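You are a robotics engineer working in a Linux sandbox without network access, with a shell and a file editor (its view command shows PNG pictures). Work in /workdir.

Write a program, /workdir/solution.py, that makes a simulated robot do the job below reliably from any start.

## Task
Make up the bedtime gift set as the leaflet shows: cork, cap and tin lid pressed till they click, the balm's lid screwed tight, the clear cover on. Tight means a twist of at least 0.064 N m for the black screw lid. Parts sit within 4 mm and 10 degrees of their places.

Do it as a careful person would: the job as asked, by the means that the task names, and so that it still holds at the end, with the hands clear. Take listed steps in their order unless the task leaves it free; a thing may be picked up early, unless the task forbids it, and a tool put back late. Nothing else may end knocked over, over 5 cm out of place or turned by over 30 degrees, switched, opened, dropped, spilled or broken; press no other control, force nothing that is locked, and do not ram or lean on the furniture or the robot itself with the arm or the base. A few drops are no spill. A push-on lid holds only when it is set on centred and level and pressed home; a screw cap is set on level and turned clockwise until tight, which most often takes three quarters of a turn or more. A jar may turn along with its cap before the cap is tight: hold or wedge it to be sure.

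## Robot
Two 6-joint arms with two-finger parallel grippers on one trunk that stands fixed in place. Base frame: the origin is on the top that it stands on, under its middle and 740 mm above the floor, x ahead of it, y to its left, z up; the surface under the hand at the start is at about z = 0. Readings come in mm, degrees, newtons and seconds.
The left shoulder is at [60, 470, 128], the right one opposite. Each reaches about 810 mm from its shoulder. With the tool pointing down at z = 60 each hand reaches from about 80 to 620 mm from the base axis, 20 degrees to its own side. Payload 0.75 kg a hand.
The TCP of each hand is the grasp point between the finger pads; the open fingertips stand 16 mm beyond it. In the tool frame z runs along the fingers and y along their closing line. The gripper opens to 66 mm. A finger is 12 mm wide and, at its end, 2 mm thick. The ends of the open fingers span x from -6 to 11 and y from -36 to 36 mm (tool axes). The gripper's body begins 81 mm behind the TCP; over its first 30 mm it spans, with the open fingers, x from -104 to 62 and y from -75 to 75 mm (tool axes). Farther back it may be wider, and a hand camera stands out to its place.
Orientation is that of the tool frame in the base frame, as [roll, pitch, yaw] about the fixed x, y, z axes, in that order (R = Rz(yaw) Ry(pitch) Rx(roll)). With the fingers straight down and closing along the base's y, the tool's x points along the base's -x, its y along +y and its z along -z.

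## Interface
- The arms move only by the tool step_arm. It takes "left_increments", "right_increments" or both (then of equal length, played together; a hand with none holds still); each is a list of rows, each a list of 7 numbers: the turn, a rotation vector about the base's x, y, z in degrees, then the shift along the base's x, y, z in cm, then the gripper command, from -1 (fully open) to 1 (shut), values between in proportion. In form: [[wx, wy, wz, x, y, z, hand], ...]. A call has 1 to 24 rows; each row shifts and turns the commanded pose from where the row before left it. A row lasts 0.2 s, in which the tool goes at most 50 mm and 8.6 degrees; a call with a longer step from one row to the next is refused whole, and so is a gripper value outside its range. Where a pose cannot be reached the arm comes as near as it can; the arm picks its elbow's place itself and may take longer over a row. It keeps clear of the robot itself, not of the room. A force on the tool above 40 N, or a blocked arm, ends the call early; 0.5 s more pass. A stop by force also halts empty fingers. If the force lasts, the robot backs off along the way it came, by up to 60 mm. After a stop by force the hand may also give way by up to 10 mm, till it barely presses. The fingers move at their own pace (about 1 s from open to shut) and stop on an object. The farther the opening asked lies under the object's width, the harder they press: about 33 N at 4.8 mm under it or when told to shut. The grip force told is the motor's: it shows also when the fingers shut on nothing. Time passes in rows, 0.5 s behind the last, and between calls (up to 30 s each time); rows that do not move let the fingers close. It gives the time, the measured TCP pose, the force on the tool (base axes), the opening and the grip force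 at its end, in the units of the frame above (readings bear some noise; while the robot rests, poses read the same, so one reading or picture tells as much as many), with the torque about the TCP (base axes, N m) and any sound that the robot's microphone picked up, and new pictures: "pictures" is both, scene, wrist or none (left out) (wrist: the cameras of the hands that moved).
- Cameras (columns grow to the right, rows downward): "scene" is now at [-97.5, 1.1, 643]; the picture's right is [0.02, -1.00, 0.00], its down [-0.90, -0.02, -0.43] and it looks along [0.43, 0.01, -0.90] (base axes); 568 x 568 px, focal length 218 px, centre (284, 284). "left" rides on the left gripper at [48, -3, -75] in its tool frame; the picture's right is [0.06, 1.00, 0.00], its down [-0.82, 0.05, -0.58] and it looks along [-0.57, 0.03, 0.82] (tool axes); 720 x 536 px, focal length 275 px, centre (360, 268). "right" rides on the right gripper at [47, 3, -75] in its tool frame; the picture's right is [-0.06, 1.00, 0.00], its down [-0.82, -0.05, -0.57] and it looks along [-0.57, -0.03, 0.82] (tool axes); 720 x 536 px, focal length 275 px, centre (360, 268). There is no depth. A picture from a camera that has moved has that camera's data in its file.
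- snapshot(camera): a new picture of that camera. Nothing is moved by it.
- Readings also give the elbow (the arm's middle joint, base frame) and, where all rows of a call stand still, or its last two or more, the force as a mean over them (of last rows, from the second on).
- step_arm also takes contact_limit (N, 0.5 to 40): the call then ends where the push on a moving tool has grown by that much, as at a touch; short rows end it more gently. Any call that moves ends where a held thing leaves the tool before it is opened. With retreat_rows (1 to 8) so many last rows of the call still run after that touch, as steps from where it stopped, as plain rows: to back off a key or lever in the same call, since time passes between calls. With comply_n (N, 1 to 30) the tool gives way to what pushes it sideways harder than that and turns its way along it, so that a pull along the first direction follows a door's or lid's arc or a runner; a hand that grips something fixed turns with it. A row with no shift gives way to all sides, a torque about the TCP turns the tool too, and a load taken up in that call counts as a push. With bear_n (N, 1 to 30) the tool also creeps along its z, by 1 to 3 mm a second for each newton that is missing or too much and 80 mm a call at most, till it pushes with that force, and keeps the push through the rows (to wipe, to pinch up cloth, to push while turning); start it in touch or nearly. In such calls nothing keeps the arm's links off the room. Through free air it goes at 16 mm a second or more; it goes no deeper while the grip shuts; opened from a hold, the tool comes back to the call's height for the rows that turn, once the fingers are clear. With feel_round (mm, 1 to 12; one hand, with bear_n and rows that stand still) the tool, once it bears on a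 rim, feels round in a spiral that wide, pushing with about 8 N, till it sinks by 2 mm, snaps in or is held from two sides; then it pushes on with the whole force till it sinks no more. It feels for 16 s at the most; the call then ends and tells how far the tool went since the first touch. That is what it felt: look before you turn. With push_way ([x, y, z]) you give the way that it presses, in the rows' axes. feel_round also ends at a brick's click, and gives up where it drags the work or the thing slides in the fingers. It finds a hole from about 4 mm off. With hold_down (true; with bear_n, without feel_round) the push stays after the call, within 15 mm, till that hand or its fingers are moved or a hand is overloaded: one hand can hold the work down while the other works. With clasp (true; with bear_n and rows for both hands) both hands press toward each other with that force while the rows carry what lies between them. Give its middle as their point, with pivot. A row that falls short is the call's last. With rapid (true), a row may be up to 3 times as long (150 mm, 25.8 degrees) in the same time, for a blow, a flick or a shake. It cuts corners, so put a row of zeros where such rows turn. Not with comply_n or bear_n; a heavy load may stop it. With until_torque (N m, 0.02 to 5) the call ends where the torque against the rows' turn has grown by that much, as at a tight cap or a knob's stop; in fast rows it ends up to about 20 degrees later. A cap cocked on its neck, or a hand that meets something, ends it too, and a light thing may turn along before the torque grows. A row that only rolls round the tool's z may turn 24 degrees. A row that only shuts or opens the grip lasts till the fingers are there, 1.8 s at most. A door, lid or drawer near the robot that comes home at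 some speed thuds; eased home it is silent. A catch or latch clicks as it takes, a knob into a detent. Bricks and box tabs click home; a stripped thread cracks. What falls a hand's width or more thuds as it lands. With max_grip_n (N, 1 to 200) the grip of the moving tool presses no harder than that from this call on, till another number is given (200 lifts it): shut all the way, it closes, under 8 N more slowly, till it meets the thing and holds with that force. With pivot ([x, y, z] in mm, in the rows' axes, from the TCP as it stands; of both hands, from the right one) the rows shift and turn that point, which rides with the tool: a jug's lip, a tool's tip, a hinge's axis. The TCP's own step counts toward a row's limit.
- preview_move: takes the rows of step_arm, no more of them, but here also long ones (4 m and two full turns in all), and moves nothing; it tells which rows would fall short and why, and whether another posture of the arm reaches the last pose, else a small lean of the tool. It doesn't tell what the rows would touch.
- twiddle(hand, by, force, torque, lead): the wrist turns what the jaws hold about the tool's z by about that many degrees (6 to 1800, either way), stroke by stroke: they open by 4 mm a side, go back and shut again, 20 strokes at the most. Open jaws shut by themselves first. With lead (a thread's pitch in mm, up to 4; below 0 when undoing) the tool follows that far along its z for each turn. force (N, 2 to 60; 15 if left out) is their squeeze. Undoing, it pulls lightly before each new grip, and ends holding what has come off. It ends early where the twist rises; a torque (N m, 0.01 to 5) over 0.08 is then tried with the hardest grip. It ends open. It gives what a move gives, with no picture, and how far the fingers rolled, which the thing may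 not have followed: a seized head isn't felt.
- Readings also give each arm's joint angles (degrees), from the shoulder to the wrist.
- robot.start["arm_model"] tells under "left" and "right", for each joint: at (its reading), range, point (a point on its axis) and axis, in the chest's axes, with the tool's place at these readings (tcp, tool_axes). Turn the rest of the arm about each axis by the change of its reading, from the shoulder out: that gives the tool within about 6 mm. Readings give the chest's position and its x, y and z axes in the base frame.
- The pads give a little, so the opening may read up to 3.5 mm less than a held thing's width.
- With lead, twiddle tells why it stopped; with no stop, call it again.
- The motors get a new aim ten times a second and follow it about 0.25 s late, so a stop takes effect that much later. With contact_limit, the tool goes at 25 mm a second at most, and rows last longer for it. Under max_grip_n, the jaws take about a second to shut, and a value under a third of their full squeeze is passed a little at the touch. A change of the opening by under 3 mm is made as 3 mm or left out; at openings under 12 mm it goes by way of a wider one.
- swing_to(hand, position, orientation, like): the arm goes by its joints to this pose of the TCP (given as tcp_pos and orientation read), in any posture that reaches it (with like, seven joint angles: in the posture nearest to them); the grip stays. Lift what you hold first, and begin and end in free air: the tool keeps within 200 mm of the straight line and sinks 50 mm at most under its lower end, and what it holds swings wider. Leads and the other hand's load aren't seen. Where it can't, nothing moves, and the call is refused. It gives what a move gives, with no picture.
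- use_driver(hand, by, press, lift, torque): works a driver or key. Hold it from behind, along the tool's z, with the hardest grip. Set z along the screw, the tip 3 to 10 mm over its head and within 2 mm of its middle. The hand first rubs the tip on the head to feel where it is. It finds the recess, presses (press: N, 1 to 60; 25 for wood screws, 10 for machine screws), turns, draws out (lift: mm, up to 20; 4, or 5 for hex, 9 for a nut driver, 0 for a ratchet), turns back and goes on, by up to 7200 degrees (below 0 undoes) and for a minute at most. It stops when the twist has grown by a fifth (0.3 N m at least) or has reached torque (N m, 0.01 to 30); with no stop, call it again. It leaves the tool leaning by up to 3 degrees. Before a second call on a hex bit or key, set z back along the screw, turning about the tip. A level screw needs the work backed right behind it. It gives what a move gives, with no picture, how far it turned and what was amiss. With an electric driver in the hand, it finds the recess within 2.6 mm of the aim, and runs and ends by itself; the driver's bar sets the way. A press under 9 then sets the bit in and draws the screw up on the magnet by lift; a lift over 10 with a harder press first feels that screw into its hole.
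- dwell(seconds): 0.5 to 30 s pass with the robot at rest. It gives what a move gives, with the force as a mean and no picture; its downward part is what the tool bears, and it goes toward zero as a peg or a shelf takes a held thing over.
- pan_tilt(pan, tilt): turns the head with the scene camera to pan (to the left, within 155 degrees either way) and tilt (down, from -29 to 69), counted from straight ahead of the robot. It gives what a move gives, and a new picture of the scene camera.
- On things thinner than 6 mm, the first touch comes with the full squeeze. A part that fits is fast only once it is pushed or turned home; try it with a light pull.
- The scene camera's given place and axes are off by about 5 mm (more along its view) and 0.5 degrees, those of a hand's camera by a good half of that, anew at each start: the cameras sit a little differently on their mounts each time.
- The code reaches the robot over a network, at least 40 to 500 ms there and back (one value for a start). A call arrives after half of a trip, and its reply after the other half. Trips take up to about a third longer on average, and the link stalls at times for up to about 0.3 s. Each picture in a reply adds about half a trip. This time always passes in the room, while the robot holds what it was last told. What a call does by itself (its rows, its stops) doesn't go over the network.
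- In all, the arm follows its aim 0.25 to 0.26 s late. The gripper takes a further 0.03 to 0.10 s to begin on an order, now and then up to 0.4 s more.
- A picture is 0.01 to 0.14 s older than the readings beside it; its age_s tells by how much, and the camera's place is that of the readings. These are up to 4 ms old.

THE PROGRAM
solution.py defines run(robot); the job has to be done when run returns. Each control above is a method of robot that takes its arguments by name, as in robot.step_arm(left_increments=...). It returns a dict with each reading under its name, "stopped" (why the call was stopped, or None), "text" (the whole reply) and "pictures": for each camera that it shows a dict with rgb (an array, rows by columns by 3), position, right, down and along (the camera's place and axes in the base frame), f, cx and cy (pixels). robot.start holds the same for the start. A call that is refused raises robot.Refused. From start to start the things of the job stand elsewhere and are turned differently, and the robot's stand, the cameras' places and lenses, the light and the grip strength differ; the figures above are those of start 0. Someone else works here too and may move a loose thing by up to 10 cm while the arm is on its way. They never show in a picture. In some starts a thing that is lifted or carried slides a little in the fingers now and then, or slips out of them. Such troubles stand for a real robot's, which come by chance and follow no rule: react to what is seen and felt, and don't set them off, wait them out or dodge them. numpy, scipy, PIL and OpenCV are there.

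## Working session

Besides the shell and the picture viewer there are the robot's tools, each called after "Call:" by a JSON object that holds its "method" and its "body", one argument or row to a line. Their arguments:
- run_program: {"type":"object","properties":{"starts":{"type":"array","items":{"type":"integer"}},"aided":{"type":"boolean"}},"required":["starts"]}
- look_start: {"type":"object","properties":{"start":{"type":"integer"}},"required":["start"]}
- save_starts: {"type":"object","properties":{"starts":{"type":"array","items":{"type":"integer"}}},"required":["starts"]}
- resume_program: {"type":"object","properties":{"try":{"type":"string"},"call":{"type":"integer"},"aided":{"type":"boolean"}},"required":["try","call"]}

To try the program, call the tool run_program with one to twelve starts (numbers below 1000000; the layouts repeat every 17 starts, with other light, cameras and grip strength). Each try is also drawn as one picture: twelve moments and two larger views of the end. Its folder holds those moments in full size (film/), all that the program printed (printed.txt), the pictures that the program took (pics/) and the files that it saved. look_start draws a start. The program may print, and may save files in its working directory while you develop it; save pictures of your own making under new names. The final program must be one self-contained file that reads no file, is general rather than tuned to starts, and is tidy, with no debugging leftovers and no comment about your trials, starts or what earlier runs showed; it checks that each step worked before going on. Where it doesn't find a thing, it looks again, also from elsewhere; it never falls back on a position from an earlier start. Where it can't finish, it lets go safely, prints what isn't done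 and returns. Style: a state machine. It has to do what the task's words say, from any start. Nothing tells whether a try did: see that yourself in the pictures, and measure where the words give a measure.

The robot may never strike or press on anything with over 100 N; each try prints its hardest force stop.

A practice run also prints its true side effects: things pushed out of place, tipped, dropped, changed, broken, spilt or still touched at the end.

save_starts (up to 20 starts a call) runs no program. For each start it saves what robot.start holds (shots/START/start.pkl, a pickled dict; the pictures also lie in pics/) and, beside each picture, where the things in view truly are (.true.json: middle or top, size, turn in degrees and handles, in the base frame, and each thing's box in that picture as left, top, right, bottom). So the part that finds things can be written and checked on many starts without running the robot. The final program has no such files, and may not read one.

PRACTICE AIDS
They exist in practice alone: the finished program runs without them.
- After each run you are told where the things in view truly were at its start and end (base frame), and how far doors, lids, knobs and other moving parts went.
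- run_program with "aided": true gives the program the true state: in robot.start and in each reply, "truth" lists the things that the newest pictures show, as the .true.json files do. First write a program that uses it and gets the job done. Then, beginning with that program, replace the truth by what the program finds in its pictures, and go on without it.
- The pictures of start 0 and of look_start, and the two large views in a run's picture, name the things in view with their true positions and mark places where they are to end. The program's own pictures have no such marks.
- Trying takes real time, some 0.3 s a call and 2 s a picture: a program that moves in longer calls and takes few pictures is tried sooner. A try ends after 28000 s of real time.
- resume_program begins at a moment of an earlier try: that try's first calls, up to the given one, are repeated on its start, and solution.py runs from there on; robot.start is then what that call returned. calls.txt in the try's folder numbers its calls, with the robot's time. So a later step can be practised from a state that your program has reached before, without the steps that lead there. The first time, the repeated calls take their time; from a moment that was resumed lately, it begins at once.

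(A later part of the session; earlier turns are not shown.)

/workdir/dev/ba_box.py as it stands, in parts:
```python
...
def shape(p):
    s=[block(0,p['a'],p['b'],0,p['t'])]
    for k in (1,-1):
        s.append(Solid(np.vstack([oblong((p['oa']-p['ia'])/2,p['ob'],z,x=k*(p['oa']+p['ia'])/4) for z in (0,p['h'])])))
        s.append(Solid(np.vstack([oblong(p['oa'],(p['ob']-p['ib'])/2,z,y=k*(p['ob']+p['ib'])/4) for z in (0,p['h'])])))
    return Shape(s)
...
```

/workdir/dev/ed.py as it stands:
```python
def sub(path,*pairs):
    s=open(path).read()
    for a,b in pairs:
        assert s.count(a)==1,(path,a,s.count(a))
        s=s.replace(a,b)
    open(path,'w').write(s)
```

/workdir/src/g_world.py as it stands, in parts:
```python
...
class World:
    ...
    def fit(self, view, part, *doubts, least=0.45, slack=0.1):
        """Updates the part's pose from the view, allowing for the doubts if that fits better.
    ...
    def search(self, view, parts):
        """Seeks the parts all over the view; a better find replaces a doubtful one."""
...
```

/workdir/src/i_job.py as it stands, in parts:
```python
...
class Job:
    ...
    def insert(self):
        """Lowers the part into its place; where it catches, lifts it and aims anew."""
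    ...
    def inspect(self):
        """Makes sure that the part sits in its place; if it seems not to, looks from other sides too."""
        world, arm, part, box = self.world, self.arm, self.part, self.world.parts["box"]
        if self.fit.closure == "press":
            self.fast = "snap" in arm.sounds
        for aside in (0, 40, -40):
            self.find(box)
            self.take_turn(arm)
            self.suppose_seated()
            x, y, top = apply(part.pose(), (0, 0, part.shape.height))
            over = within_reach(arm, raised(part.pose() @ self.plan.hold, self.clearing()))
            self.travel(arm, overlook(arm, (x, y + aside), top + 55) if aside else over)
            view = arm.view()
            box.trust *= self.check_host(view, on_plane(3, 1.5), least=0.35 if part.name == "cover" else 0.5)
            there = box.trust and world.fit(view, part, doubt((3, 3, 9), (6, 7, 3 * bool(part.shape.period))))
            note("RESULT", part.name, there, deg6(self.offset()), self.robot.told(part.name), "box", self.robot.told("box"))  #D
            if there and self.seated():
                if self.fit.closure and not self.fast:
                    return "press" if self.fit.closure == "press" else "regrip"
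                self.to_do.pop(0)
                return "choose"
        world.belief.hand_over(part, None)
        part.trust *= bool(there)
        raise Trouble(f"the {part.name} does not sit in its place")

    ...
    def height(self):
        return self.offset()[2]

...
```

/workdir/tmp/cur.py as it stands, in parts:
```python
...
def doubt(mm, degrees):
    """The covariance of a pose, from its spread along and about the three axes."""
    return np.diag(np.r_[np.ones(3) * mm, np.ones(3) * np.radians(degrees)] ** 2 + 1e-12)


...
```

```bash
cd /workdir; cat > tmp/zb.py <<'E'
import re,glob,collections,numpy as np
D=collections.defaultdict(list); S=collections.defaultdict(list)
for f in sorted(glob.glob('runs/01[5-9]_*/log.txt')+glob.glob('runs/02[03]_*/log.txt')):
    for l in open(f):
        m=re.search(r'RESULT (.*?) (True|False|None|0\.0|0) \[(.*?)\] (.*?) box',l)
        if m and m[2]=='True':
            v=np.array(m[3].split(),float)
            D[m[1]].append((v[2],f.split('/')[1],m[4],v))
        m=re.search(r'seen \[(.*?)\] entry (\S+)',l)
        if m:
            v=np.array(m[1].split(),float); S[m[2]].append(v[2])
for k,v in D.items():
    v.sort(key=lambda t:t[0])
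    z=np.array([t[0] for t in v])
    print(k,len(z),'pct',np.percentile(z,[5,50,95]).round(1))
    for t in v[:5]:
        if t[0]<-2.2: print('    ',t[0],t[1],t[2])
for k,v in S.items():
    print('entry',k,len(v),np.sort(v)[:5].round(1),np.median(v).round(1))
E
python3 tmp/zb.py; cat src/h_plan.py
```

```text
foam 38 pct [-0.1  0.2  1.5]
tea caddy 36 pct [-2.1 -1.1  1. ]
     -3.6 015_start10 ([191.0, -62.0, 36.0], -108.0, 0, [6.0, 66.0])
balm jar 35 pct [-3.  -1.1  4.8]
     -7.07 023_start15 ([201.0, -98.0, 44.0], -104.0, 51, [10.0, 77.0])
     -6.82 023_start1 ([268.0, 8.0, 49.0], -109.0, 0, [26.0, 71.0])
screw lid 57 pct [-0.5  0.5  2.2]
cover 23 pct [-0.1  0.6  1.2]
salts jar 31 pct [0.  0.3 0.6]
mist bottle 31 pct [-1.  -0.4 -0.1]
candle tin 32 pct [-22.1  -1.3  -0.1]
     -22.9 023_start5 ([369.0, -220.0, 29.0], 114.0, 163, [-3.0, 62.0])
     -22.28 023_start8 ([353.0, -184.0, 24.0], -79.0, 0, [0.0, 48.0])
     -21.91 023_start4 ([352.0, -87.0, 58.0], -98.0, 0, [34.0, 82.0])
     -15.97 023_start11 ([340.0, -206.0, 31.0], 84.0, 155, [-2.0, 64.0])
     -14.93 023_start8 ([353.0, -184.0, 24.0], -79.0, 0, [0.0, 48.0])
tin lid 39 pct [-0.1  1.1  2.7]
spray cap 41 pct [-1.8  0.1  1.4]
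     -2.57 017_start22 ([314.0, -58.0, 88.0], 118.0, 0, [75.0, 100.0])
     -2.47 017_start27 ([275.0, -6.0, 88.0], 104.0, 0, [75.0, 100.0])
cork 36 pct [-2.7 -1.8 -0.7]
     -4.22 016_start12 ([345.0, 51.0, 74.0], -4.0, 0, [64.0, 84.0])
     -2.83 017_start27 ([290.0, 57.0, 73.0], -50.0, 0, [62.0, 83.0])
     -2.6 016_start3 ([297.0, 5.0, 73.0], 114.0, 0, [62.0, 83.0])
     -2.52 016_start12 ([346.0, 51.0, 73.0], -4.0, 0, [62.0, 83.0])
     -2.36 017_start22 ([293.0, 4.0, 73.0], 152.0, 0, [62.0, 83.0])
green roll-on 31 pct [-26.7   1.2   1.8]
     -28.81 023_start5 ([133.0, -205.0, 11.0], -135.0, 90, [-1.0, 23.0])
     -27.32 023_start5 ([133.0, -205.0, 11.0], -135.0, 90, [-1.0, 23.0])
     -26.12 023_start15 ([227.0, -140.0, 61.0], -88.0, 0, [26.0, 96.0])
purple roll-on 26 pct [0.1 1.4 1.8]
entry 37.00 39 [-1.9 -1.  -0.9 -0.8 -0.8] 0.6
entry 20.00 209 [-2.8 -2.  -2.  -2.  -2. ] -0.5
entry 7.30 48 [-2.2 -1.2 -0.9 -0.9 -0.9] 2.5
entry 28.00 51 [-0.1  0.3  0.5  0.6  0.7] 27.5
entry 8 19 [0.9 1.  1.2 1.4 1.4] 1.8
entry 12.30 20 [-3.5 -3.3 -2.2  0.2  0.4] 0.8


# ---------------------------------------------------------------- choosing grips and ways

PAD = 2.3  # the middle of the finger pads, along the tool's x
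TRUNK = 75  # how far a leaning hand keeps from the robot's middle
ALL_ROUND = range(-180, 180, 15)
SQUARE = (0, 90, 180, -90)


class Fit:
    """Where a part belongs, and how it is held on its way there.

    It ends at place on its host, which it first meets entry mm above that. The fingers close on
    the point, depth mm beyond the TCP, with at most force newtons; widths gives the part's width for
    each yaw that the hand may have. closure names the state that makes a lid fast. way lists heights
    over the place, each with the part's shift along its x and its tilt about its y there.
    """

    def __init__(self, host, place, entry, point, widths, depth=10.0, force=HARDEST, closure=None,
                 way=((0, 0, 0),)):
        self.host, self.place, self.entry = host, shift(*place), entry
        self.point, self.depth, self.force = point, depth, force
        self.widths = widths if isinstance(widths, dict) else dict.fromkeys(ALL_ROUND, widths)
        self.soft, self.closure, self.way = force < HARDEST, closure, np.array(way)

    def sidestep(self, height):
        aside, tilt = (np.interp(height, self.way[:, 0], column) for column in self.way.T[1:])
        return shift(aside, 0, 0) @ turn("y", tilt)


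def in_foam(name, height, widths):
    return Fit("foam", (*HOLES[name], 0), FOAM_TOP, (0, 0, height), widths)


def on_top(host, place, entry, height, width, closure="press", **options):
    return Fit(host, (0, 0, place), entry, (0, 0, height), width, 12.5, closure=closure, **options)


# The leaflet's steps, in their order.
FITS = {
    # Its near edge goes in first and is drawn against the wall, which squares it.
    "foam": Fit("box", (0, 0, FLOOR), BOX_TOP - FLOOR + 9, (32.5, 31.5, 10.5), {2.5: 24.7, -177.5: 24.7},
                force=12, way=((0, -3, 0), (15, -4, -3), (27, -3, -8), (30, 4, -8))),
    "salts jar": in_foam("salts jar", 36, 42),
    "mist bottle": in_foam("mist bottle", 48, 32),
    "candle tin": in_foam("candle tin", 32, 50),
    "tin lid": on_top("candle tin", 40, 8, 7.5, 52),
    "spray cap": on_top("mist bottle", 70, 12.3, 13, 25),
    "cork": on_top("salts jar", 56.7, 7.3, 14, 35, force=11),
    "balm jar": in_foam("balm jar", 31, dict.fromkeys(SQUARE, 36)),
    "tea caddy": in_foam("tea caddy", 42, {0: 28, 180: 28, 90: 40, -90: 40}),
    "screw lid": on_top("balm jar", 37.2, 7.3, 7.5, 34, "screw"),
    "green roll-on": in_foam("green roll-on", 52, 21.5),
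    "purple roll-on": in_foam("purple roll-on", 52, 21.5),
    "cover": Fit("box", (0, 0, FLOOR), BOX_TOP - FLOOR, (0, 0, 110.5), {90: 20, -90: 20}),
}


def raised(pose, height):
    return shift(0, 0, height) @ pose


def underside(shape):
    """Points that stand for the shape when it is carried over other things."""
    low, high = shape.corners.min(0), shape.corners.max(0)
    if shape.radius < 40:
        return shape.corners
    return np.array([(x, y, 0) for x in np.linspace(low[0], high[0], 9)
                     for y in np.linspace(low[1], high[1], 13)])


class Plan:
    """How a part is taken.

    hold is the hand's pose on the part, with the fingers closing on the point. spin is the part's yaw
    in its place. A part that has fallen over is taken to the spot instead, and stood there or laid.
    """

    def __init__(self, arm, hold, point, width, spin=0.0, spot=None, stood=False):
        self.arm, self.hold, self.point, self.width = arm, hold, point, width
        self.spin, self.spot, self.stood = spin, spot, stood
        self.opening = opening_for(width)


def opening_for(width):
    return min(width + 17, WIDEST)


def tried(shunned, arm, hold):
    """How often about this hold has gone wrong."""
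    return sum(plan.arm is arm and norm(motion(hold, plan.hold)[3:]) < 0.3 for plan in shunned)


def plan_transfer(world, arm, part, shunned):
    """The best way for this arm to hold the part, other than the shunned ones; None if there is none."""
    fit = FITS[part.name]
    terrain = world.terrain(part)
    seat = world.parts[fit.host].pose() @ fit.place
    turning = fit.closure == "screw"
    options = []
    for yaw, width in fit.widths.items():
        for lean in (0,) if turning else (0, 7, 14, 21, 28, 35, -7, -14, -21, -28):
            hold = (upright(*fit.point, yaw) @ turn("y", -lean) @ DOWN
                    @ shift(0 if turning else -PAD, 0, -fit.depth))
            pick = part.pose() @ hold
            at_pick = terrain.room(apply(pick, hand_points(opening_for(width))))
            if not at_pick or arm.chain.stretch(raised(pick, 90)) > 0.985:
                continue
            failures = tried(shunned, arm, hold)
            for spin in wrap(np.arange(0, 360, part.shape.period or 15)):
                place = seat @ turn("z", spin) @ hold
                stretch = arm.chain.stretch(raised(place, min(fit.entry, 28) + 40))
                at_place = stretch < 0.985 and terrain.room(apply(place, hand_points(width + 8)))
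                if at_place:
                    label_astray = (fit.host == "foam") * (5 * (spin != 0) + abs(spin) / 45)
                    cost = (abs(lean) / 7 + 12 / at_pick + 12 / at_place + 60 * max(0, stretch - 0.94)
                            + 0.7 * (awkward(arm, pick) + awkward(arm, place)) + label_astray + 3 * failures)
                    options.append((cost, pick, place, Plan(arm, hold, fit.point, width, spin)))
    for _, pick, place, plan in sorted(options, key=lambda option: option[0])[:80]:
        if all(arm.solve(pose, margin=10) is not None for pose in (pick, place)):
            note("plan", arm.side, part.name, "cost", _, "yaw", yaw_of(pick @ DOWN), yaw_of(place @ DOWN), "lean", tilt_of(pick @ DOWN), "spin", plan.spin, "stretch", arm.chain.stretch(place))  #D
            return plan
    return None


def plan_righting(world, arm, part, shunned):
    """A way to take a fallen part aslant and stand it on a free spot; None if there is none.

    If the hand cannot lean far enough where the part lies, the plan first lays it where the hand can.
    """
    terrain, lying = world.terrain(part), part.shape.lying
    point, width = apply(lying, FITS[part.name].point), np.ptp(part.shape.corners[:, 1])
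    spots = sorted(world.free_spots(terrain, part.shape.radius), key=lambda at: norm(at - arm.chain.shoulder))
    spots = [upright(*spot, facing) for spot in spots[:48:2] for facing in range(0, 360, 30)]

    def hold_at(lean, yaw):
        return shift(*point) @ turn("y", lean) @ turn("z", yaw) @ DOWN @ shift(-PAD, 0, -12)

    def strain(pose):
        """Grows with a tight place and a twisted wrist; infinite where the hand cannot go."""
        points = apply(pose, hand_points(opening_for(width)))
        room = terrain.room(points) * (np.linalg.norm(points[:, :2], axis=1).min() > TRUNK)
        q = arm.solve(pose, margin=10) if room and arm.chain.stretch(raised(pose, 120)) < 0.985 else None
        if q is None or q[4] < 0.35 or abs(q[3]) > 1.1:
            return np.inf
        return 12 / room + 3 * abs(q[3]) + abs(q[ROLL]) / 3

    for stood, leans in ((True, (30, 38, 46)), (False, (0, 15, -15, 30, -30, 45, -45))):
        options = []
        for hold in (hold_at(lean, yaw) for lean in leans for yaw in (0, 180)):
            at_pick = strain(part.pose() @ hold) + 3 * tried(shunned, arm, hold)
            for spot in spots if at_pick < np.inf else ():
                cost = at_pick + strain(spot @ inv(lying) @ hold if stood else spot @ hold)
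                options.append((cost, Plan(arm, hold, point, width, spot=spot, stood=stood)))
        cost, plan = min(options, key=lambda option: option[0], default=(np.inf, None))
        if cost < np.inf:
            note("righting", arm.side, stood, cost, deg6(gap(plan.spot, np.eye(4))), tilt_of(plan.hold @ DOWN), np.degrees(arm.solve(part.pose() @ plan.hold)), np.degrees(arm.solve(plan.spot @ (inv(lying) if stood else np.eye(4)) @ plan.hold)))  #D
            return plan
        spots = [spot for spot in spots if strain(spot @ hold_at(38, 180)) < 4]
    return None


def awkward(arm, pose):
    """0 with the hand's camera on the side of the shoulder, 2 with it on the far side."""
    out = pose[:2, 3] - arm.chain.shoulder[:2]
    return 1 + pose[:2, 0] @ out / norm(out) / max(norm(pose[:2, 0]), 0.3)


def overlook(arm, spot, height):
    """A pose from which the hand's camera sees that spot."""
    x, y = out = np.asarray(spot[:2]) - arm.chain.shoulder[:2]
    at = arm.chain.shoulder[:2] + out * np.clip(norm(out), 230, 540) / norm(out)
    return within_reach(arm, upright(*at, height, np.degrees(np.arctan2(y, x))) @ DOWN)


def within_reach(arm, pose):
    """The pose, with the fingers leaning outward if the arm is too short otherwise."""
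    out = np.r_[pose[:2, 3] - arm.chain.shoulder[:2], 0]
    lean = np.r_[0, 0, 0, np.cross(out, (0, 0, 1)) / norm(out) * np.radians(2)]
    for _ in range(25):
        if arm.chain.stretch(pose) < 0.988:
            break
        pose = nudge(pose, lean)
    return pose


def route(world, arm, goal):
    """Poses that lead up, over everything in the way and down to the goal."""
    start, end = arm.pose(), arm.solve(goal)
    if end is None:
        raise Trouble(f"the {arm.side} arm cannot reach where it has to go")
    first, last = (q + arm.joints.error_at(q) for q in (arm.q, end))
    way = gap(goal, start)
    turned = max(norm(way[3:]), abs((last - first)[[0, 5]] @ (1, -1)) if abs(last[5] - first[5]) > 2 else 0)
    count = int(max(norm(way[:2]) / 36, np.degrees(turned) / 7)) + 1
    shares = np.array([0] + eased(count))
    poses = [frame(arm.chain.forward(first + (last - first) * s)[0][:3, :3], start[:3, 3] + way[:3] * s)
             for s in shares]
    points = hand_points(round(max(arm.width, arm.opening)))
    if arm.load:
        points = np.vstack([points, apply(arm.load.value, underside(arm.load.shape))])
    terrain = world.terrain(arm.load)
    needed = np.array([p[2, 3] + max(0, 16 - terrain.headroom(apply(p, points), 18)) for p in poses])
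    heights = np.minimum(np.maximum.accumulate(needed), np.maximum.accumulate(needed[::-1])[::-1])
    padded = np.pad(heights, 1, mode="edge")
    heights = np.maximum(heights, np.maximum(padded[:-2], padded[2:]) - 12)
    heights = np.max(heights[:, None] - 30 * np.abs(np.subtract.outer(*[np.arange(len(poses))] * 2)), axis=0)
    over = [within_reach(arm, raised(p, h - p[2, 3])) for p, h in zip(poses, heights)]
    up = arm.line(start, over[0], 22) if heights[0] > start[2, 3] + 2 else []
    down = arm.line(over[-1], goal, 22) if heights[-1] > goal[2, 3] + 2 else [goal]
    return up + over[1:] + down
```

```bash
cd /workdir; python3 - <<'E'
import sys; sys.path.insert(0,'dev')
from ed import sub
sub('src/i_job.py',
("""            there = box.trust and world.fit(view, part, doubt((3, 3, 9), (6, 7, 3 * bool(part.shape.period))))
""","""            there = box.trust and world.fit(view, part, doubt((3, 3, 9), (6, 7, 3 * bool(part.shape.period))))
            there = there and self.height() > -5.5  # any lower, it is the rim of the empty hole
"""))
E
cat dev/dr.py; python3 dev/dr.py 023 2>&1 | cut -c1-220 | head -120
```

```text
import sys,glob,re
for f in sorted(glob.glob(f'/workdir/runs/{sys.argv[1]}_start*/log.txt'),key=lambda f:int(f.split('start')[1].split('/')[0])):
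    print('==',f.split('/')[3]); part=None; cur=None
    def flush(end):
        global cur
        if cur: print('  ',cur['n'],cur['part'][:6],cur['row'],cur['at'],'->',end,len(cur['t']),'|',cur['t'][-1][:44] if cur['t'] and end!='ok' else '')
        cur=None
    for l in open(f):
        w=l.split(None,2)
        if len(w)<3: continue
        t=w[2].strip()
        if t.startswith('STATE'):
            if t.startswith('STATE choose') and cur: flush('seated')
            part=t.split(None,2)[2]
        elif t.startswith('DROP'):
            flush('?'); m=re.match(r'DROP at row (\d+) of (\d+) \[.*, (.*)\]',t); cur=dict(n=w[0],part=part,row=f'{m[1]}/{m[2]} z{float(m[3]):.0f}',at='',t=[])
        elif t.startswith('truly') and cur and not cur['at']:
            m=re.search(r'\(\[(.*?)\], (.*?), (.*?), \[(.*?),',t); cur['at']=f"[{m[1].replace('.0','')}] tilt{m[3]} foot{m[4]}" if m else 'None'
        elif t.startswith('TROUBLE') and cur and 'dropped' not in t: cur['t'].append(t[8:])
        elif t.startswith('RETAKEN'): flush('ok')
        elif t.startswith('GAVE UP'):
            if cur: flush('FAIL')
            else: print('    gave up',t[8:80])
== 023_start0
   72 candle 3/13 z139 [432, -294, 36] tilt0 foot12.0 -> ok 0 | 
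   83 candle 1/13 z123 [431, -292, 36] tilt0 foot12.0 -> ok 0 | 
   108 balm j 2/15 z126 [348, -403, 35] tilt0 foot12.0 -> ok 0 | 
   122 balm j 7/15 z108 [286, -257, 47] tilt0 foot24.0 -> ok 0 | 
   180 tea ca 10/13 z110 [270, -139, 46] tilt59 foot13.0 -> FAIL 6 | approach no grip on the tea caddy leaves roo
   242 cover 13/18 z197  -> seated 0 | 
== 023_start1
   57 candle 3/11 z90 [370, -189, 24] tilt0 foot0.0 -> ok 0 | 
   68 candle 3/10 z92 [373, -150, 24] tilt0 foot0.0 -> ok 0 | 
   94 balm j 15/18 z107 [269, 8, 49] tilt0 foot26.0 -> ok 1 | 
   110 balm j 2/6 z101 [276, 17, 49] tilt0 foot26.0 -> ok 1 | 
   142 tea ca 3/16 z148 [284, -335, 26] tilt90 foot12.0 -> FAIL 6 | approach no grip on the tea caddy leaves roo
   198 cover 12/15 z191  -> seated 0 | 
== 023_start2
   63 candle 9/12 z97 [309, -127, 41] tilt48 foot-1.0 -> FAIL 6 | approach no grip on the candle tin leaves ro
   122 balm j 10/16 z102 [267, -218, 24] tilt90 foot0.0 -> FAIL 6 | approach the balm jar is not where it seems 
   236 purple 4/18 z110 [-6324, 15252, -60764] tilt133 foot-60798.0 -> FAIL 6 | approach no grip on the purple roll-on leave
   271 cover 11/15 z185  -> FAIL 2 | inspect the box is not to be seen
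== 023_start4
   69 candle 11/15 z100 [352, -87, 58] tilt0 foot34.0 -> FAIL 6 | approach the candle tin is not where it seem
   147 balm j 8/18 z105 [377, -135, 23] tilt0 foot0.0 -> ok 0 | 
   161 balm j 1/10 z87 [376, -137, 23] tilt0 foot0.0 -> ok 0 | 
   191 tea ca 4/17 z150 [375, -313, 26] tilt90 foot12.0 -> FAIL 6 | approach no grip on the tea caddy leaves roo
   267 cover 13/17 z184  -> seated 0 | 
== 023_start5
   60 candle 9/13 z101 [369, -220, 29] tilt163 foot-3.0 -> FAIL 6 | approach the candle tin is not where it seem
   143 balm j 12/16 z97 [253, -91, 36] tilt51 foot7.0 -> FAIL 6 | grasp the fingers have missed the balm jar
   232 green  6/12 z144  -> seated 0 | 
   261 cover 8/16 z234 [350, -6, 89] tilt17 foot0.0 -> FAIL 3 | approach the cover is not to be seen
== 023_start7
   61 candle 8/14 z97 [360, -201, 24] tilt0 foot0.0 -> ok 0 | 
   72 candle 4/9 z95 [305, -103, 43] tilt65 foot4.0 -> FAIL 6 | approach the candle tin is not where it seem
   136 balm j 8/16 z138 [364, -185, 18] tilt90 foot0.0 -> ok 0 | 
   166 balm j 13/24 z98 [247, -204, 18] tilt90 foot0.0 -> ok 0 | 
   244 purple 10/19 z150 [54, -27, 11] tilt90 foot-4.0 -> FAIL 6 | approach no grip on the purple roll-on leave
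   310 cover 3/16 z226 [319, 188, 73] tilt0 foot12.0 -> ok 0 | 
   329 cover 18/24 z238 [280, 24, 87] tilt20 foot4.0 -> FAIL 2 | approach the cover is not to be seen
== 023_start8
   63 candle 9/14 z97  -> seated 0 | 
   77 balm j 5/17 z117 [315, -375, 34] tilt77 foot12.0 -> ok 0 | 
   100 balm j 13/24 z97 [177, -303, 23] tilt0 foot0.0 -> ok 0 | 
   127 tea ca 10/16 z107 [285, -215, 30] tilt0 foot0.0 -> ok 0 | 
   181 cover 11/16 z201  -> seated 0 | 
== 023_start10
   63 candle 6/15 z101 [393, -181, 25] tilt90 foot-2.0 -> ok 1 | 
   105 candle 1/10 z80 [160, -253, 24] tilt180 foot0.0 -> ok 2 | 
   163 balm j 7/18 z116 [373, -283, 36] tilt132 foot6.0 -> FAIL 6 | approach no grip on the balm jar leaves room
   259 purple 11/20 z163 [256, -70, 89] tilt0 foot54.0 -> FAIL 6 | approach no grip on the purple roll-on leave
   307 cover 1/17 z166 [396, 330, 73] tilt0 foot12.0 -> ok 0 | 
   319 cover 14/24 z205 [333, 149, 81] tilt13 foot0.0 -> FAIL 2 | approach the cover is not to be seen
== 023_start11
   62 candle 9/13 z98  -> seated 0 | 
   74 balm j 7/16 z95 [314, -254, 47] tilt0 foot24.0 -> ok 2 | 
   114 balm j 13/24 z124 [306, -280, 30] tilt90 foot12.0 -> ok 3 | 
   196 green  12/24 z142 [301, -189, 35] tilt0 foot0.0 -> ok 0 | 
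   237 cover 1/15 z207 [378, 254, 73] tilt0 foot12.0 -> ok 0 | 
   251 cover 1/24 z161 [379, 241, 73] tilt0 foot12.0 -> ok 0 | 
== 023_start13
   60 candle 5/17 z101 [424, -269, 36] tilt0 foot12.0 -> ok 0 | 
   72 candle 4/15 z100 [421, -204, 25] tilt90 foot0.0 -> FAIL 6 | approach no grip on the candle tin leaves ro
   100 balm j 3/19 z128 [370, -414, 35] tilt0 foot12.0 -> ok 0 | 
   112 balm j 5/19 z133 [279, -340, 30] tilt90 foot12.0 -> ok 0 | 
   169 green  5/14 z140 [332, -179, 11] tilt90 foot-3.0 -> ok 1 | 
   242 cover 13/16 z186  -> seated 0 | 
== 023_start14
   69 candle 1/13 z133 [402, -316, 36] tilt0 foot12.0 -> ok 0 | 
   80 candle 4/14 z134 [405, -327, 36] tilt0 foot12.0 -> ok 1 | 
   120 balm j 4/16 z127 [343, -396, 35] tilt0 foot12.0 -> ok 0 | 
   131 balm j 9/16 z109 [248, -218, 18] tilt90 foot0.0 -> ok 0 | 
    gave up green roll-on ([482.0, -189.0, 11.0], -157.0, 90, [-4.0, 27.0])
   208 purple 7/16 z142 [260, -207, 31] tilt46 foot-3.0 -> FAIL 6 | approach no grip on the purple roll-on leave
   237 cover 6/16 z232 [288, 45, 87] tilt7 foot12.0 -> FAIL 2 | approach the cover is not to be seen
== 023_start15
   66 candle 3/15 z141 [427, -308, 36] tilt0 foot12.0 -> ok 0 | 
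   77 candle 12/15 z99 [252, -144, 42] tilt60 foot1.0 -> FAIL 6 | approach no grip on the candle tin leaves ro
   135 balm j 14/17 z96  -> seated 0 | 
    gave up tea caddy ([194.0, -138.0, 40.0], -131.0, 90, [26.0, 54.0])
   267 green  6/12 z144  -> seated 0 | 
   292 cover 6/21 z201 [324, 137, 73] tilt0 foot12.0 -> ok 0 | 
   317 cover 10/24 z234 [189, 57, 83] tilt9 foot12.0 -> FAIL 2 | approach the cover is not to be seen
```

```bash
cd /workdir; cat dev/exp_drop2.py; cat src/b_shapes.py | sed -n 1,137p
```

```text
class Dropper(Spy):
    """opens the fingers in the middle of one move"""
    armed = None
    def step_arm(s, **k):
        go = Spy.__getattr__(s, 'step_arm')
        if not s.armed:
            return go(**k)
        (share, width), s.armed = s.armed, None
        key = [q for q in k if q.endswith('increments')][0]; rows = [list(r) for r in k[key]]
        at = int(1 + share * (len(rows) - 3)); rows = rows[:at + 2]
        for r in rows[at:]:
            r[6] = max(-1, 1 - 2 * (width + 14) / 66)
        r = dict(go(**dict(k, **{key: rows}))); r['stopped'] = 'dropped'
        note('DROP at row', at, 'of', len(k[key]), r[key[:-10] + 'tcp_pos'])
        return r


class DropJob(Job):
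    """the job without its lids, with parts let go on their way"""
    def survey(self):
        state = Job.survey(self)
        self.dice = np.random.default_rng(int(abs(self.world.parts['box'].pose()[0, 3]) * 1000))
        self.to_do = [n for n in FITS if not FITS[n].closure]
        self.drops = {'candle tin': 2, 'balm jar': 2, 'cover': 2, str(self.dice.choice(['tea caddy', 'green roll-on', 'purple roll-on'])): 1}
        self.fell = False
        return state

    def travel(self, arm, goal, look=True):
        if self.dropping and arm.load:
            self.dropping = False; self.fell = True
            self.robot.armed = self.dice.random(), self.plan.width
        Job.travel(self, arm, goal, look)

    dropping = False

    def carry(self):
        if self.fell:
            note('RETAKEN', self.part.name, self.troubles); self.troubles = 0; self.fell = False
        if self.drops.get(self.part.name):
            self.drops[self.part.name] -= 1; self.dropping = True
        return Job.carry(self)

    def approach(self):
        if self.fell:
            note('truly', self.part.name, self.robot.told(self.part.name))
        return Job.approach(self)

    def choose(self):
        self.fell = False
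        return Job.choose(self)

    def finish(self):
        if self.to_do:
            note('GAVE UP', self.part.name, self.robot.told(self.part.name)); self.free_hand(); self.to_do.pop(0)
            return 'choose'
        return Job.finish(self)


def run(robot):
    DropJob(Dropper(robot)).run()

# ---------------------------------------------------------------- shapes

class Solid:
    """A convex body. Its outline counts as a line only if it is given a colour."""

    def __init__(self, corners, colour=None):
        self.corners = np.asarray(corners, float)
        self.colour = colour
        hull = ConvexHull(self.corners)
        self.faces = hull.equations
        self.planes = np.unique(np.round(self.faces, 4), axis=0)
        edges = [(*np.delete(face, k), i, j)
                 for i, face in enumerate(hull.simplices) for k, j in enumerate(hull.neighbors[i])
                 if i < j and self.faces[i, :3] @ self.faces[j, :3] < 0.99999]
        self.edges = np.array(edges)
        self.middle = (self.corners.min(0) + self.corners.max(0)) / 2
        self.radius = np.linalg.norm(self.corners - self.middle, axis=1).max()

    def outline(self, eye):
        """The segments of its silhouette as seen from eye."""
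        front = self.faces[:, :3] @ eye + self.faces[:, 3] > 0
        rim = self.edges[front[self.edges[:, 2]] != front[self.edges[:, 3]]]
        return self.corners[rim[:, :2]]

    def crosses(self, eye, points, grow, beyond=1.0):
        """Which rays from eye to the points (prolonged by the factor beyond) meet it."""
        rays = points - eye
        to_middle = self.middle - eye
        miss = np.linalg.norm(np.cross(rays, to_middle), axis=1) / np.linalg.norm(rays, axis=1)
        near = miss < self.radius + abs(grow)
        start = self.planes[:, :3] @ eye + self.planes[:, 3] - grow
        slope = rays[near] @ self.planes[:, :3].T
        at = -start / np.where(np.abs(slope) < 1e-9, 1e-9, slope)
        enter = np.where(slope < 0, at, 0).max(1, initial=0)
        leave = np.where(slope >= 0, at, beyond).min(1, initial=beyond)
        near[near] = enter < leave
        return near


class Shape:
    """Convex solids, whose outlines show in a picture, and marks: other lines that show."""

    def __init__(self, solids, marks=(), period=0, bulk=None, lying=None):
        self.solids = solids
        self.lying = lying  # for a thing on its side: the pose of its upright shape
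        self.bulk = bulk or solids  # what the hands have to keep clear of
        self.marks = np.vstack(marks) if marks else np.zeros((0, 2, 3))
        self.period = period  # the least turn that leaves it the same; 0 for a round thing
        self.corners = np.vstack([s.corners for s in self.bulk])
        self.height = self.corners[:, 2].max()
        self.radius = np.linalg.norm(self.corners[:, :2], axis=1).max()

    def core(self):
        """Points well inside the first solid, however the shape is turned."""
        low, high = self.solids[0].corners.min(0), self.solids[0].corners.max(0)
        width = (high - low)[:2].min()
        return np.vstack([circle(r * width, low[2] + z * (high - low)[2], n=7)
                          for r, z in ((0.36, 0.2), (0.18, 0.55), (0.36, 0.9))])

    def mapped(self, T):
        return Shape([Solid(apply(T, s.corners), s.colour) for s in self.solids],
                     [apply(T, self.marks)], self.period)

    def fallen(self):
        """The shapes that it has when it lies on a side, with its top toward x."""
        for yaw in (0, 90) if self.period == 180 else (0,):
            pose = turn("y", 90) @ turn("z", yaw)
            pose = shift(-self.height / 2, 0, -apply(pose, self.corners)[:, 2].min()) @ pose
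            shape = self.mapped(pose)
            yield Shape(shape.solids, [shape.marks], 360, lying=pose)

    def squashed(self, axes, scale, shear=0.0):
        """The shape, narrowed and sheared along the y of these axes."""
        return self.mapped(axes @ frame([[1, 0, 0], [shear, scale, 0], [0, 0, 1]]) @ inv(axes))

    def hides(self, eye, points, grow):
        return np.any([s.crosses(eye, points, grow) for s in self.solids], axis=0)

    def edges(self, eye, step):
        """Points, step radians apart, on the lines seen from eye, and the lines' ways there."""
        points, ways = spread(self.marks, eye, step)
        found = [(points, ways, ~self.hides(eye, points, -0.2))]
        for solid in (s for s in self.solids if s.colour):
            points, ways = spread(solid.outline(eye), eye, step)
            seen = np.ones(len(points), bool)
            for other in self.solids:
                if other is not solid:
                    same = other.colour == solid.colour
                    seen &= ~other.crosses(eye, points, 0.2, 9.0 if same else 1.0)
            found.append((points, ways, seen))
        return np.vstack([p[s] for p, _, s in found]), np.vstack([w[s] for _, w, s in found])


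def spread(segments, eye, step):
    spans = segments[:, 1] - segments[:, 0]
    rays = segments.mean(1) - eye
    angles = np.linalg.norm(np.cross(spans, rays), axis=1) / (rays ** 2).sum(1) + 1e-12
    ends = np.cumsum(angles)
    at = np.arange(step / 2, angles.sum(), step)
    i = np.minimum(np.searchsorted(ends, at), len(ends) - 1)
    points = segments[i, 1] - spans[i] * ((ends[i] - at) / angles[i])[:, None]
    return points, spans[i] / np.linalg.norm(spans[i], axis=1)[:, None]


def circle(r, z, x=0.0, y=0.0, n=40):
    a = np.arange(n) * 2 * np.pi / n
    return np.c_[x + r * np.cos(a), y + r * np.sin(a), np.full(n, z)]


def oblong(a, b, z, x=0.0, y=0.0, r=0.0):
    """The corners of a rectangle of a by b, rounded by r."""
    return np.array([(x + sx * (a / 2 - r) + r * np.cos(t), y + sy * (b / 2 - r) + r * np.sin(t), z)
                     for k, (sx, sy) in enumerate([(1, 1), (-1, 1), (-1, -1), (1, -1)])
                     for t in (k + np.linspace(0, 1, 4 if r else 1)) * np.pi / 2])


def loop(points):
    return np.stack([points, np.roll(points, -1, axis=0)], axis=1)


def lathe(colour, *profile):
    return Solid(np.vstack([circle(r, z) for r, z in profile]), colour)


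def bar(start, end, radius):
    """A rough rod between two points."""
    knob = radius * np.vstack([np.eye(3), -np.eye(3), oblong(1.2, 1.2, 0.6), oblong(1.2, 1.2, -0.6)])
    return Solid(np.vstack([start + knob, end + knob]))


def block(colour, a, b, low, high, r=0.0):
    rings = [oblong(a - 2 * inset, b - 2 * inset, z, r=max(r - inset, 0))
             for inset, rise in ([(r, 0), (0.3 * r, 0.3 * r), (0, r)] if r else [(0, 0)])
             for z in (low + rise, high - rise)]
    return Solid(np.vstack(rings), colour)
```

```bash
cd /workdir; cat dev/r1.py; cat dev/off.py | head -60; cat dev/fake.py | head -120
```

```text
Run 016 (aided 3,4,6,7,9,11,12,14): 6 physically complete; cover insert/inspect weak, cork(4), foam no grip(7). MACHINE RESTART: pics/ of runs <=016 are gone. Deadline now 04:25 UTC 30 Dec
SCREW truth: thread takes ~545 deg (1.5 turns) then hard stop (0.06 N m/deg), lid centre z=49; the 335 deg 'tight' of run 015 was fingers dragging on the jar.
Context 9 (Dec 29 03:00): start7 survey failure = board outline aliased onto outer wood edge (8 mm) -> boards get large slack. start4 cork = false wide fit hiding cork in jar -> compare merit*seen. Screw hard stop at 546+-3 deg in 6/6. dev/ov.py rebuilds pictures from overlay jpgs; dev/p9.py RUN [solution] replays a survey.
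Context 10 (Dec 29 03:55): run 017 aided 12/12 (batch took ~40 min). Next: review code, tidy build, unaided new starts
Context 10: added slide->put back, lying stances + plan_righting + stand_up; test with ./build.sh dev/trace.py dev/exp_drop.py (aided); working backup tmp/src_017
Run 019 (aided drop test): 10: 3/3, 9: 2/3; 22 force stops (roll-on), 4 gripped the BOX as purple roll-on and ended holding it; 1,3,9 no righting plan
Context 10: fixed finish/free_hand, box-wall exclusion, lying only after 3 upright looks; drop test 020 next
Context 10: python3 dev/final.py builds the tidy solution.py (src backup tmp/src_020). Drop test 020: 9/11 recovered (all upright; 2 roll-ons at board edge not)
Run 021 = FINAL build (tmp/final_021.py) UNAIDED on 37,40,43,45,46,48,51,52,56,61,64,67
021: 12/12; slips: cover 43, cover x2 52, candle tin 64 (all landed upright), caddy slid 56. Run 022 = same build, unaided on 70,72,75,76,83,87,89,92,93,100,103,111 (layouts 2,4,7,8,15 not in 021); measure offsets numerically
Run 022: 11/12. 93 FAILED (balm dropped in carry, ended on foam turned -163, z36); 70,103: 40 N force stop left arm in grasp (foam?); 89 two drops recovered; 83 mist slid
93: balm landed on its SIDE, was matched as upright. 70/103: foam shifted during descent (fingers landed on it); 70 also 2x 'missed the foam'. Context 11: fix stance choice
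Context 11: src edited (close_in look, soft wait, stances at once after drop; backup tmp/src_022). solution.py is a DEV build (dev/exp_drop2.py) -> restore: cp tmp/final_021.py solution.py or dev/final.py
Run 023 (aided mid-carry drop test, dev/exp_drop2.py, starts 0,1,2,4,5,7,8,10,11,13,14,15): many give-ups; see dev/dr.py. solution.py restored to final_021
import sys,os,time
sys.argv=['x']; exec(open('/workdir/dev/fake.py').read())
open('log.txt','w')
for start in (3,8):
  f=Fake(start); job=G['Job'](G['Spy'](f)); job.glance(None); w=job.world
  rng=np.random.default_rng(0)
  spots=list(w.free_spots(w.terrain(),36)); print(len(spots), len(list(w.free_spots(w.terrain(),48))))
  for name in ('green roll-on','mist bottle','tea caddy','candle tin','spray cap'):
    p=w.parts[name]; p.may_have_fallen(); old=p.value; out=''; t=time.time()
    for k in range(10):
        s=spots[rng.integers(len(spots))] if k%2 else old[:3,3]; p.shape=p.looks=p.stances[-1]; p.value=upright(*s,rng.uniform(0,360))
        for n in range(1,4):
            plan=next(filter(None,(G['plan_righting'](w,a,p,[]) for a in sorted(w.arms.values(),key=lambda a:norm(a.chain.shoulder-p.value[:3,3])))),None)
            if not plan or plan.stood: break
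            p.value=plan.spot
        out+=str(n) if plan and plan.stood else '-' if n==1 else 'x'
    print(name,out,round((time.time()-t)/10,1),'s'); p.shape=p.looks=p.stances[0]; p.value=old
"""offline harness"""
import sys,glob,pickle,time,json
for f in sorted(glob.glob('/workdir/src/*.py')): exec(compile(open(f).read(),f,'exec'),globals())
np.set_printoptions(precision=2,suppress=True,linewidth=200,sign=' ')
TRUE={'box':'purple gift box base','foam':'pink foam insert','salts jar':'bath salts jar','mist bottle':'pillow mist bottle','candle tin':'travel candle tin','purple roll-on':'purple roll-on oil','green roll-on':'green roll-on oil','balm jar':'square balm jar','tea caddy':'teal tea caddy','cork':'cork stopper','spray cap':'white spray cap','tin lid':'copper tin lid','screw lid':'black screw lid','cover':'clear gift cover'}
def tpose(truth,n):
    t=[t for t in truth if t['name']==TRUE[n]]
    if not t: return None
    t=t[0]; return upright(*t['centre'][:2],t['foot_top_z'][0],wrap(t['yaw']+90,180))
def overlay(view,items,crop=None,k=2,gam=.7):
    im=cv2.resize((255*(view.rgb/255.)**gam).astype(np.uint8),None,fx=k,fy=k,interpolation=cv2.INTER_CUBIC)
    for pts,col in items:
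        for u in (pts+.5)*k-.5:
            if np.abs(u).max()<5000: cv2.circle(im,tuple(np.int32(u*16)),16,col,-1,cv2.LINE_AA,4)
    if crop: im=im[crop[1]*k:crop[3]*k,crop[0]*k:crop[2]*k]
    return np.ascontiguousarray(im[...,::-1])
"""kinematic dry run of solution.py: vision stubbed, truth from the saved start"""
import sys,pickle,json,glob,os,numpy as np
G={}; exec(compile(open('/workdir/solution.py').read(),'solution.py','exec'),G)
globals().update({k:v for k,v in G.items() if not k.startswith('__')})
class Fake:
    class Refused(Exception): pass
    def __init__(s,n):
        s.start=pickle.load(open(f'/workdir/shots/{n}/start.pkl','rb'))
        s.start['truth']=list({t['name']:t for f in glob.glob(f'/workdir/shots/{n}/pics/000_*.true.json') for t in json.load(open(f))['things']}.values())
        names=[t['name'] for t in s.start['truth']]
        for nm,c,top in (('gift goods board',[325,-360,6],12),('gift packaging board',[320,300,6],12),('gift set leaflet',[590,-30,133],265)):
            if nm not in names: s.start['truth'].append(dict(name=nm,centre=c,yaw=-90,tilt=0,foot_top_z=[0,top]))
        s.r=dict(s.start); s.ch={a:Chain(s.start,a) for a in('left','right')}; s.q={a:s.ch[a].at.copy() for a in s.ch}; s.T={a:s.ch[a].forward(s.q[a])[0] for a in s.ch}; s.t=0
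    def step_arm(s,**k):
        for a in s.ch:
            rows=k.get(a+'_increments')
            if not rows: continue
            assert 1<=len(rows)<=24
            for r in rows:
                assert norm(r[:3])<=8.6 and norm(r[3:6])<=5 and -1<=r[6]<=1
                s.T[a]=nudge(s.T[a],np.r_[np.array(r[3:6])*10,np.radians(r[:3])]); q=s.ch[a].inverse(s.T[a],s.q[a]); s.q[a]=s.q[a] if q is None else q
            s.t+=.2*len(rows)+.9; T=s.ch[a].forward(s.q[a])[0]
            s.r[a+'_tcp_pos']=T[:3,3].tolist(); s.r[a+'_orientation']=Rotation.from_matrix(T[:3,:3]).as_euler('xyz',degrees=True).tolist()
            s.r[a+'_joint angles']=np.insert(np.degrees(s.q[a]),2,0).tolist(); s.r[a+'_grip_width']=(1-r[6])*33; s.r[a+'_gripper_force']=20
            s.roll=getattr(s,'roll',0)+(-sum(x[2] for x in rows) if len(rows)<=3 and r[6]==1 and norm(rows[0][3:6])<.01 else 0); s.r[a+'_wrist_torque']=[0,0,.3 if s.roll>350 else .05]
            s.r['heard']='snap' if r[6]==1 and len(rows)==4 else None
        s.r['time_s']=s.t; s.r.pop('arm_model',0); return dict(s.r)
    def twiddle(s,**k): return dict(s.r,text='tight')
    def swing_to(s,**k): return dict(s.r)
    def pan_tilt(s,**k): return dict(s.r)
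G['PLAY'][:]=1e-9; G['SAG'][:]=0
G['World'].fit=lambda *a,**k:True
G['World'].scan=lambda s,*a,**k:s.present()
G['Arm'].view=lambda s:None; G['World'].fit_squash=lambda *a:None; G['Shape'].squashed=lambda s,*a:s
G['Job'].gripping=lambda s:True
def glance(j,*a):
    for n,p in j.world.parts.items():
        T=j.robot.pose(n)
        if p.value is None and T is not None: j.world.belief.put(p,None,T,doubt(1,1)); p.trust=1
G['Job'].glance=glance
G['checkpoint']=lambda *a:None
os.makedirs('/tmp/fake',exist_ok=True); os.chdir('/tmp/fake')
for n in map(int,sys.argv[1:]):
    open('log.txt','w'); f=Fake(n); t=time.process_time(); G['DEV']['calls']=0
    G['run'](f); print(n,'sim',round(f.t),'cpu',round(time.process_time()-t),'calls',G['DEV']['calls'],flush=True)
```

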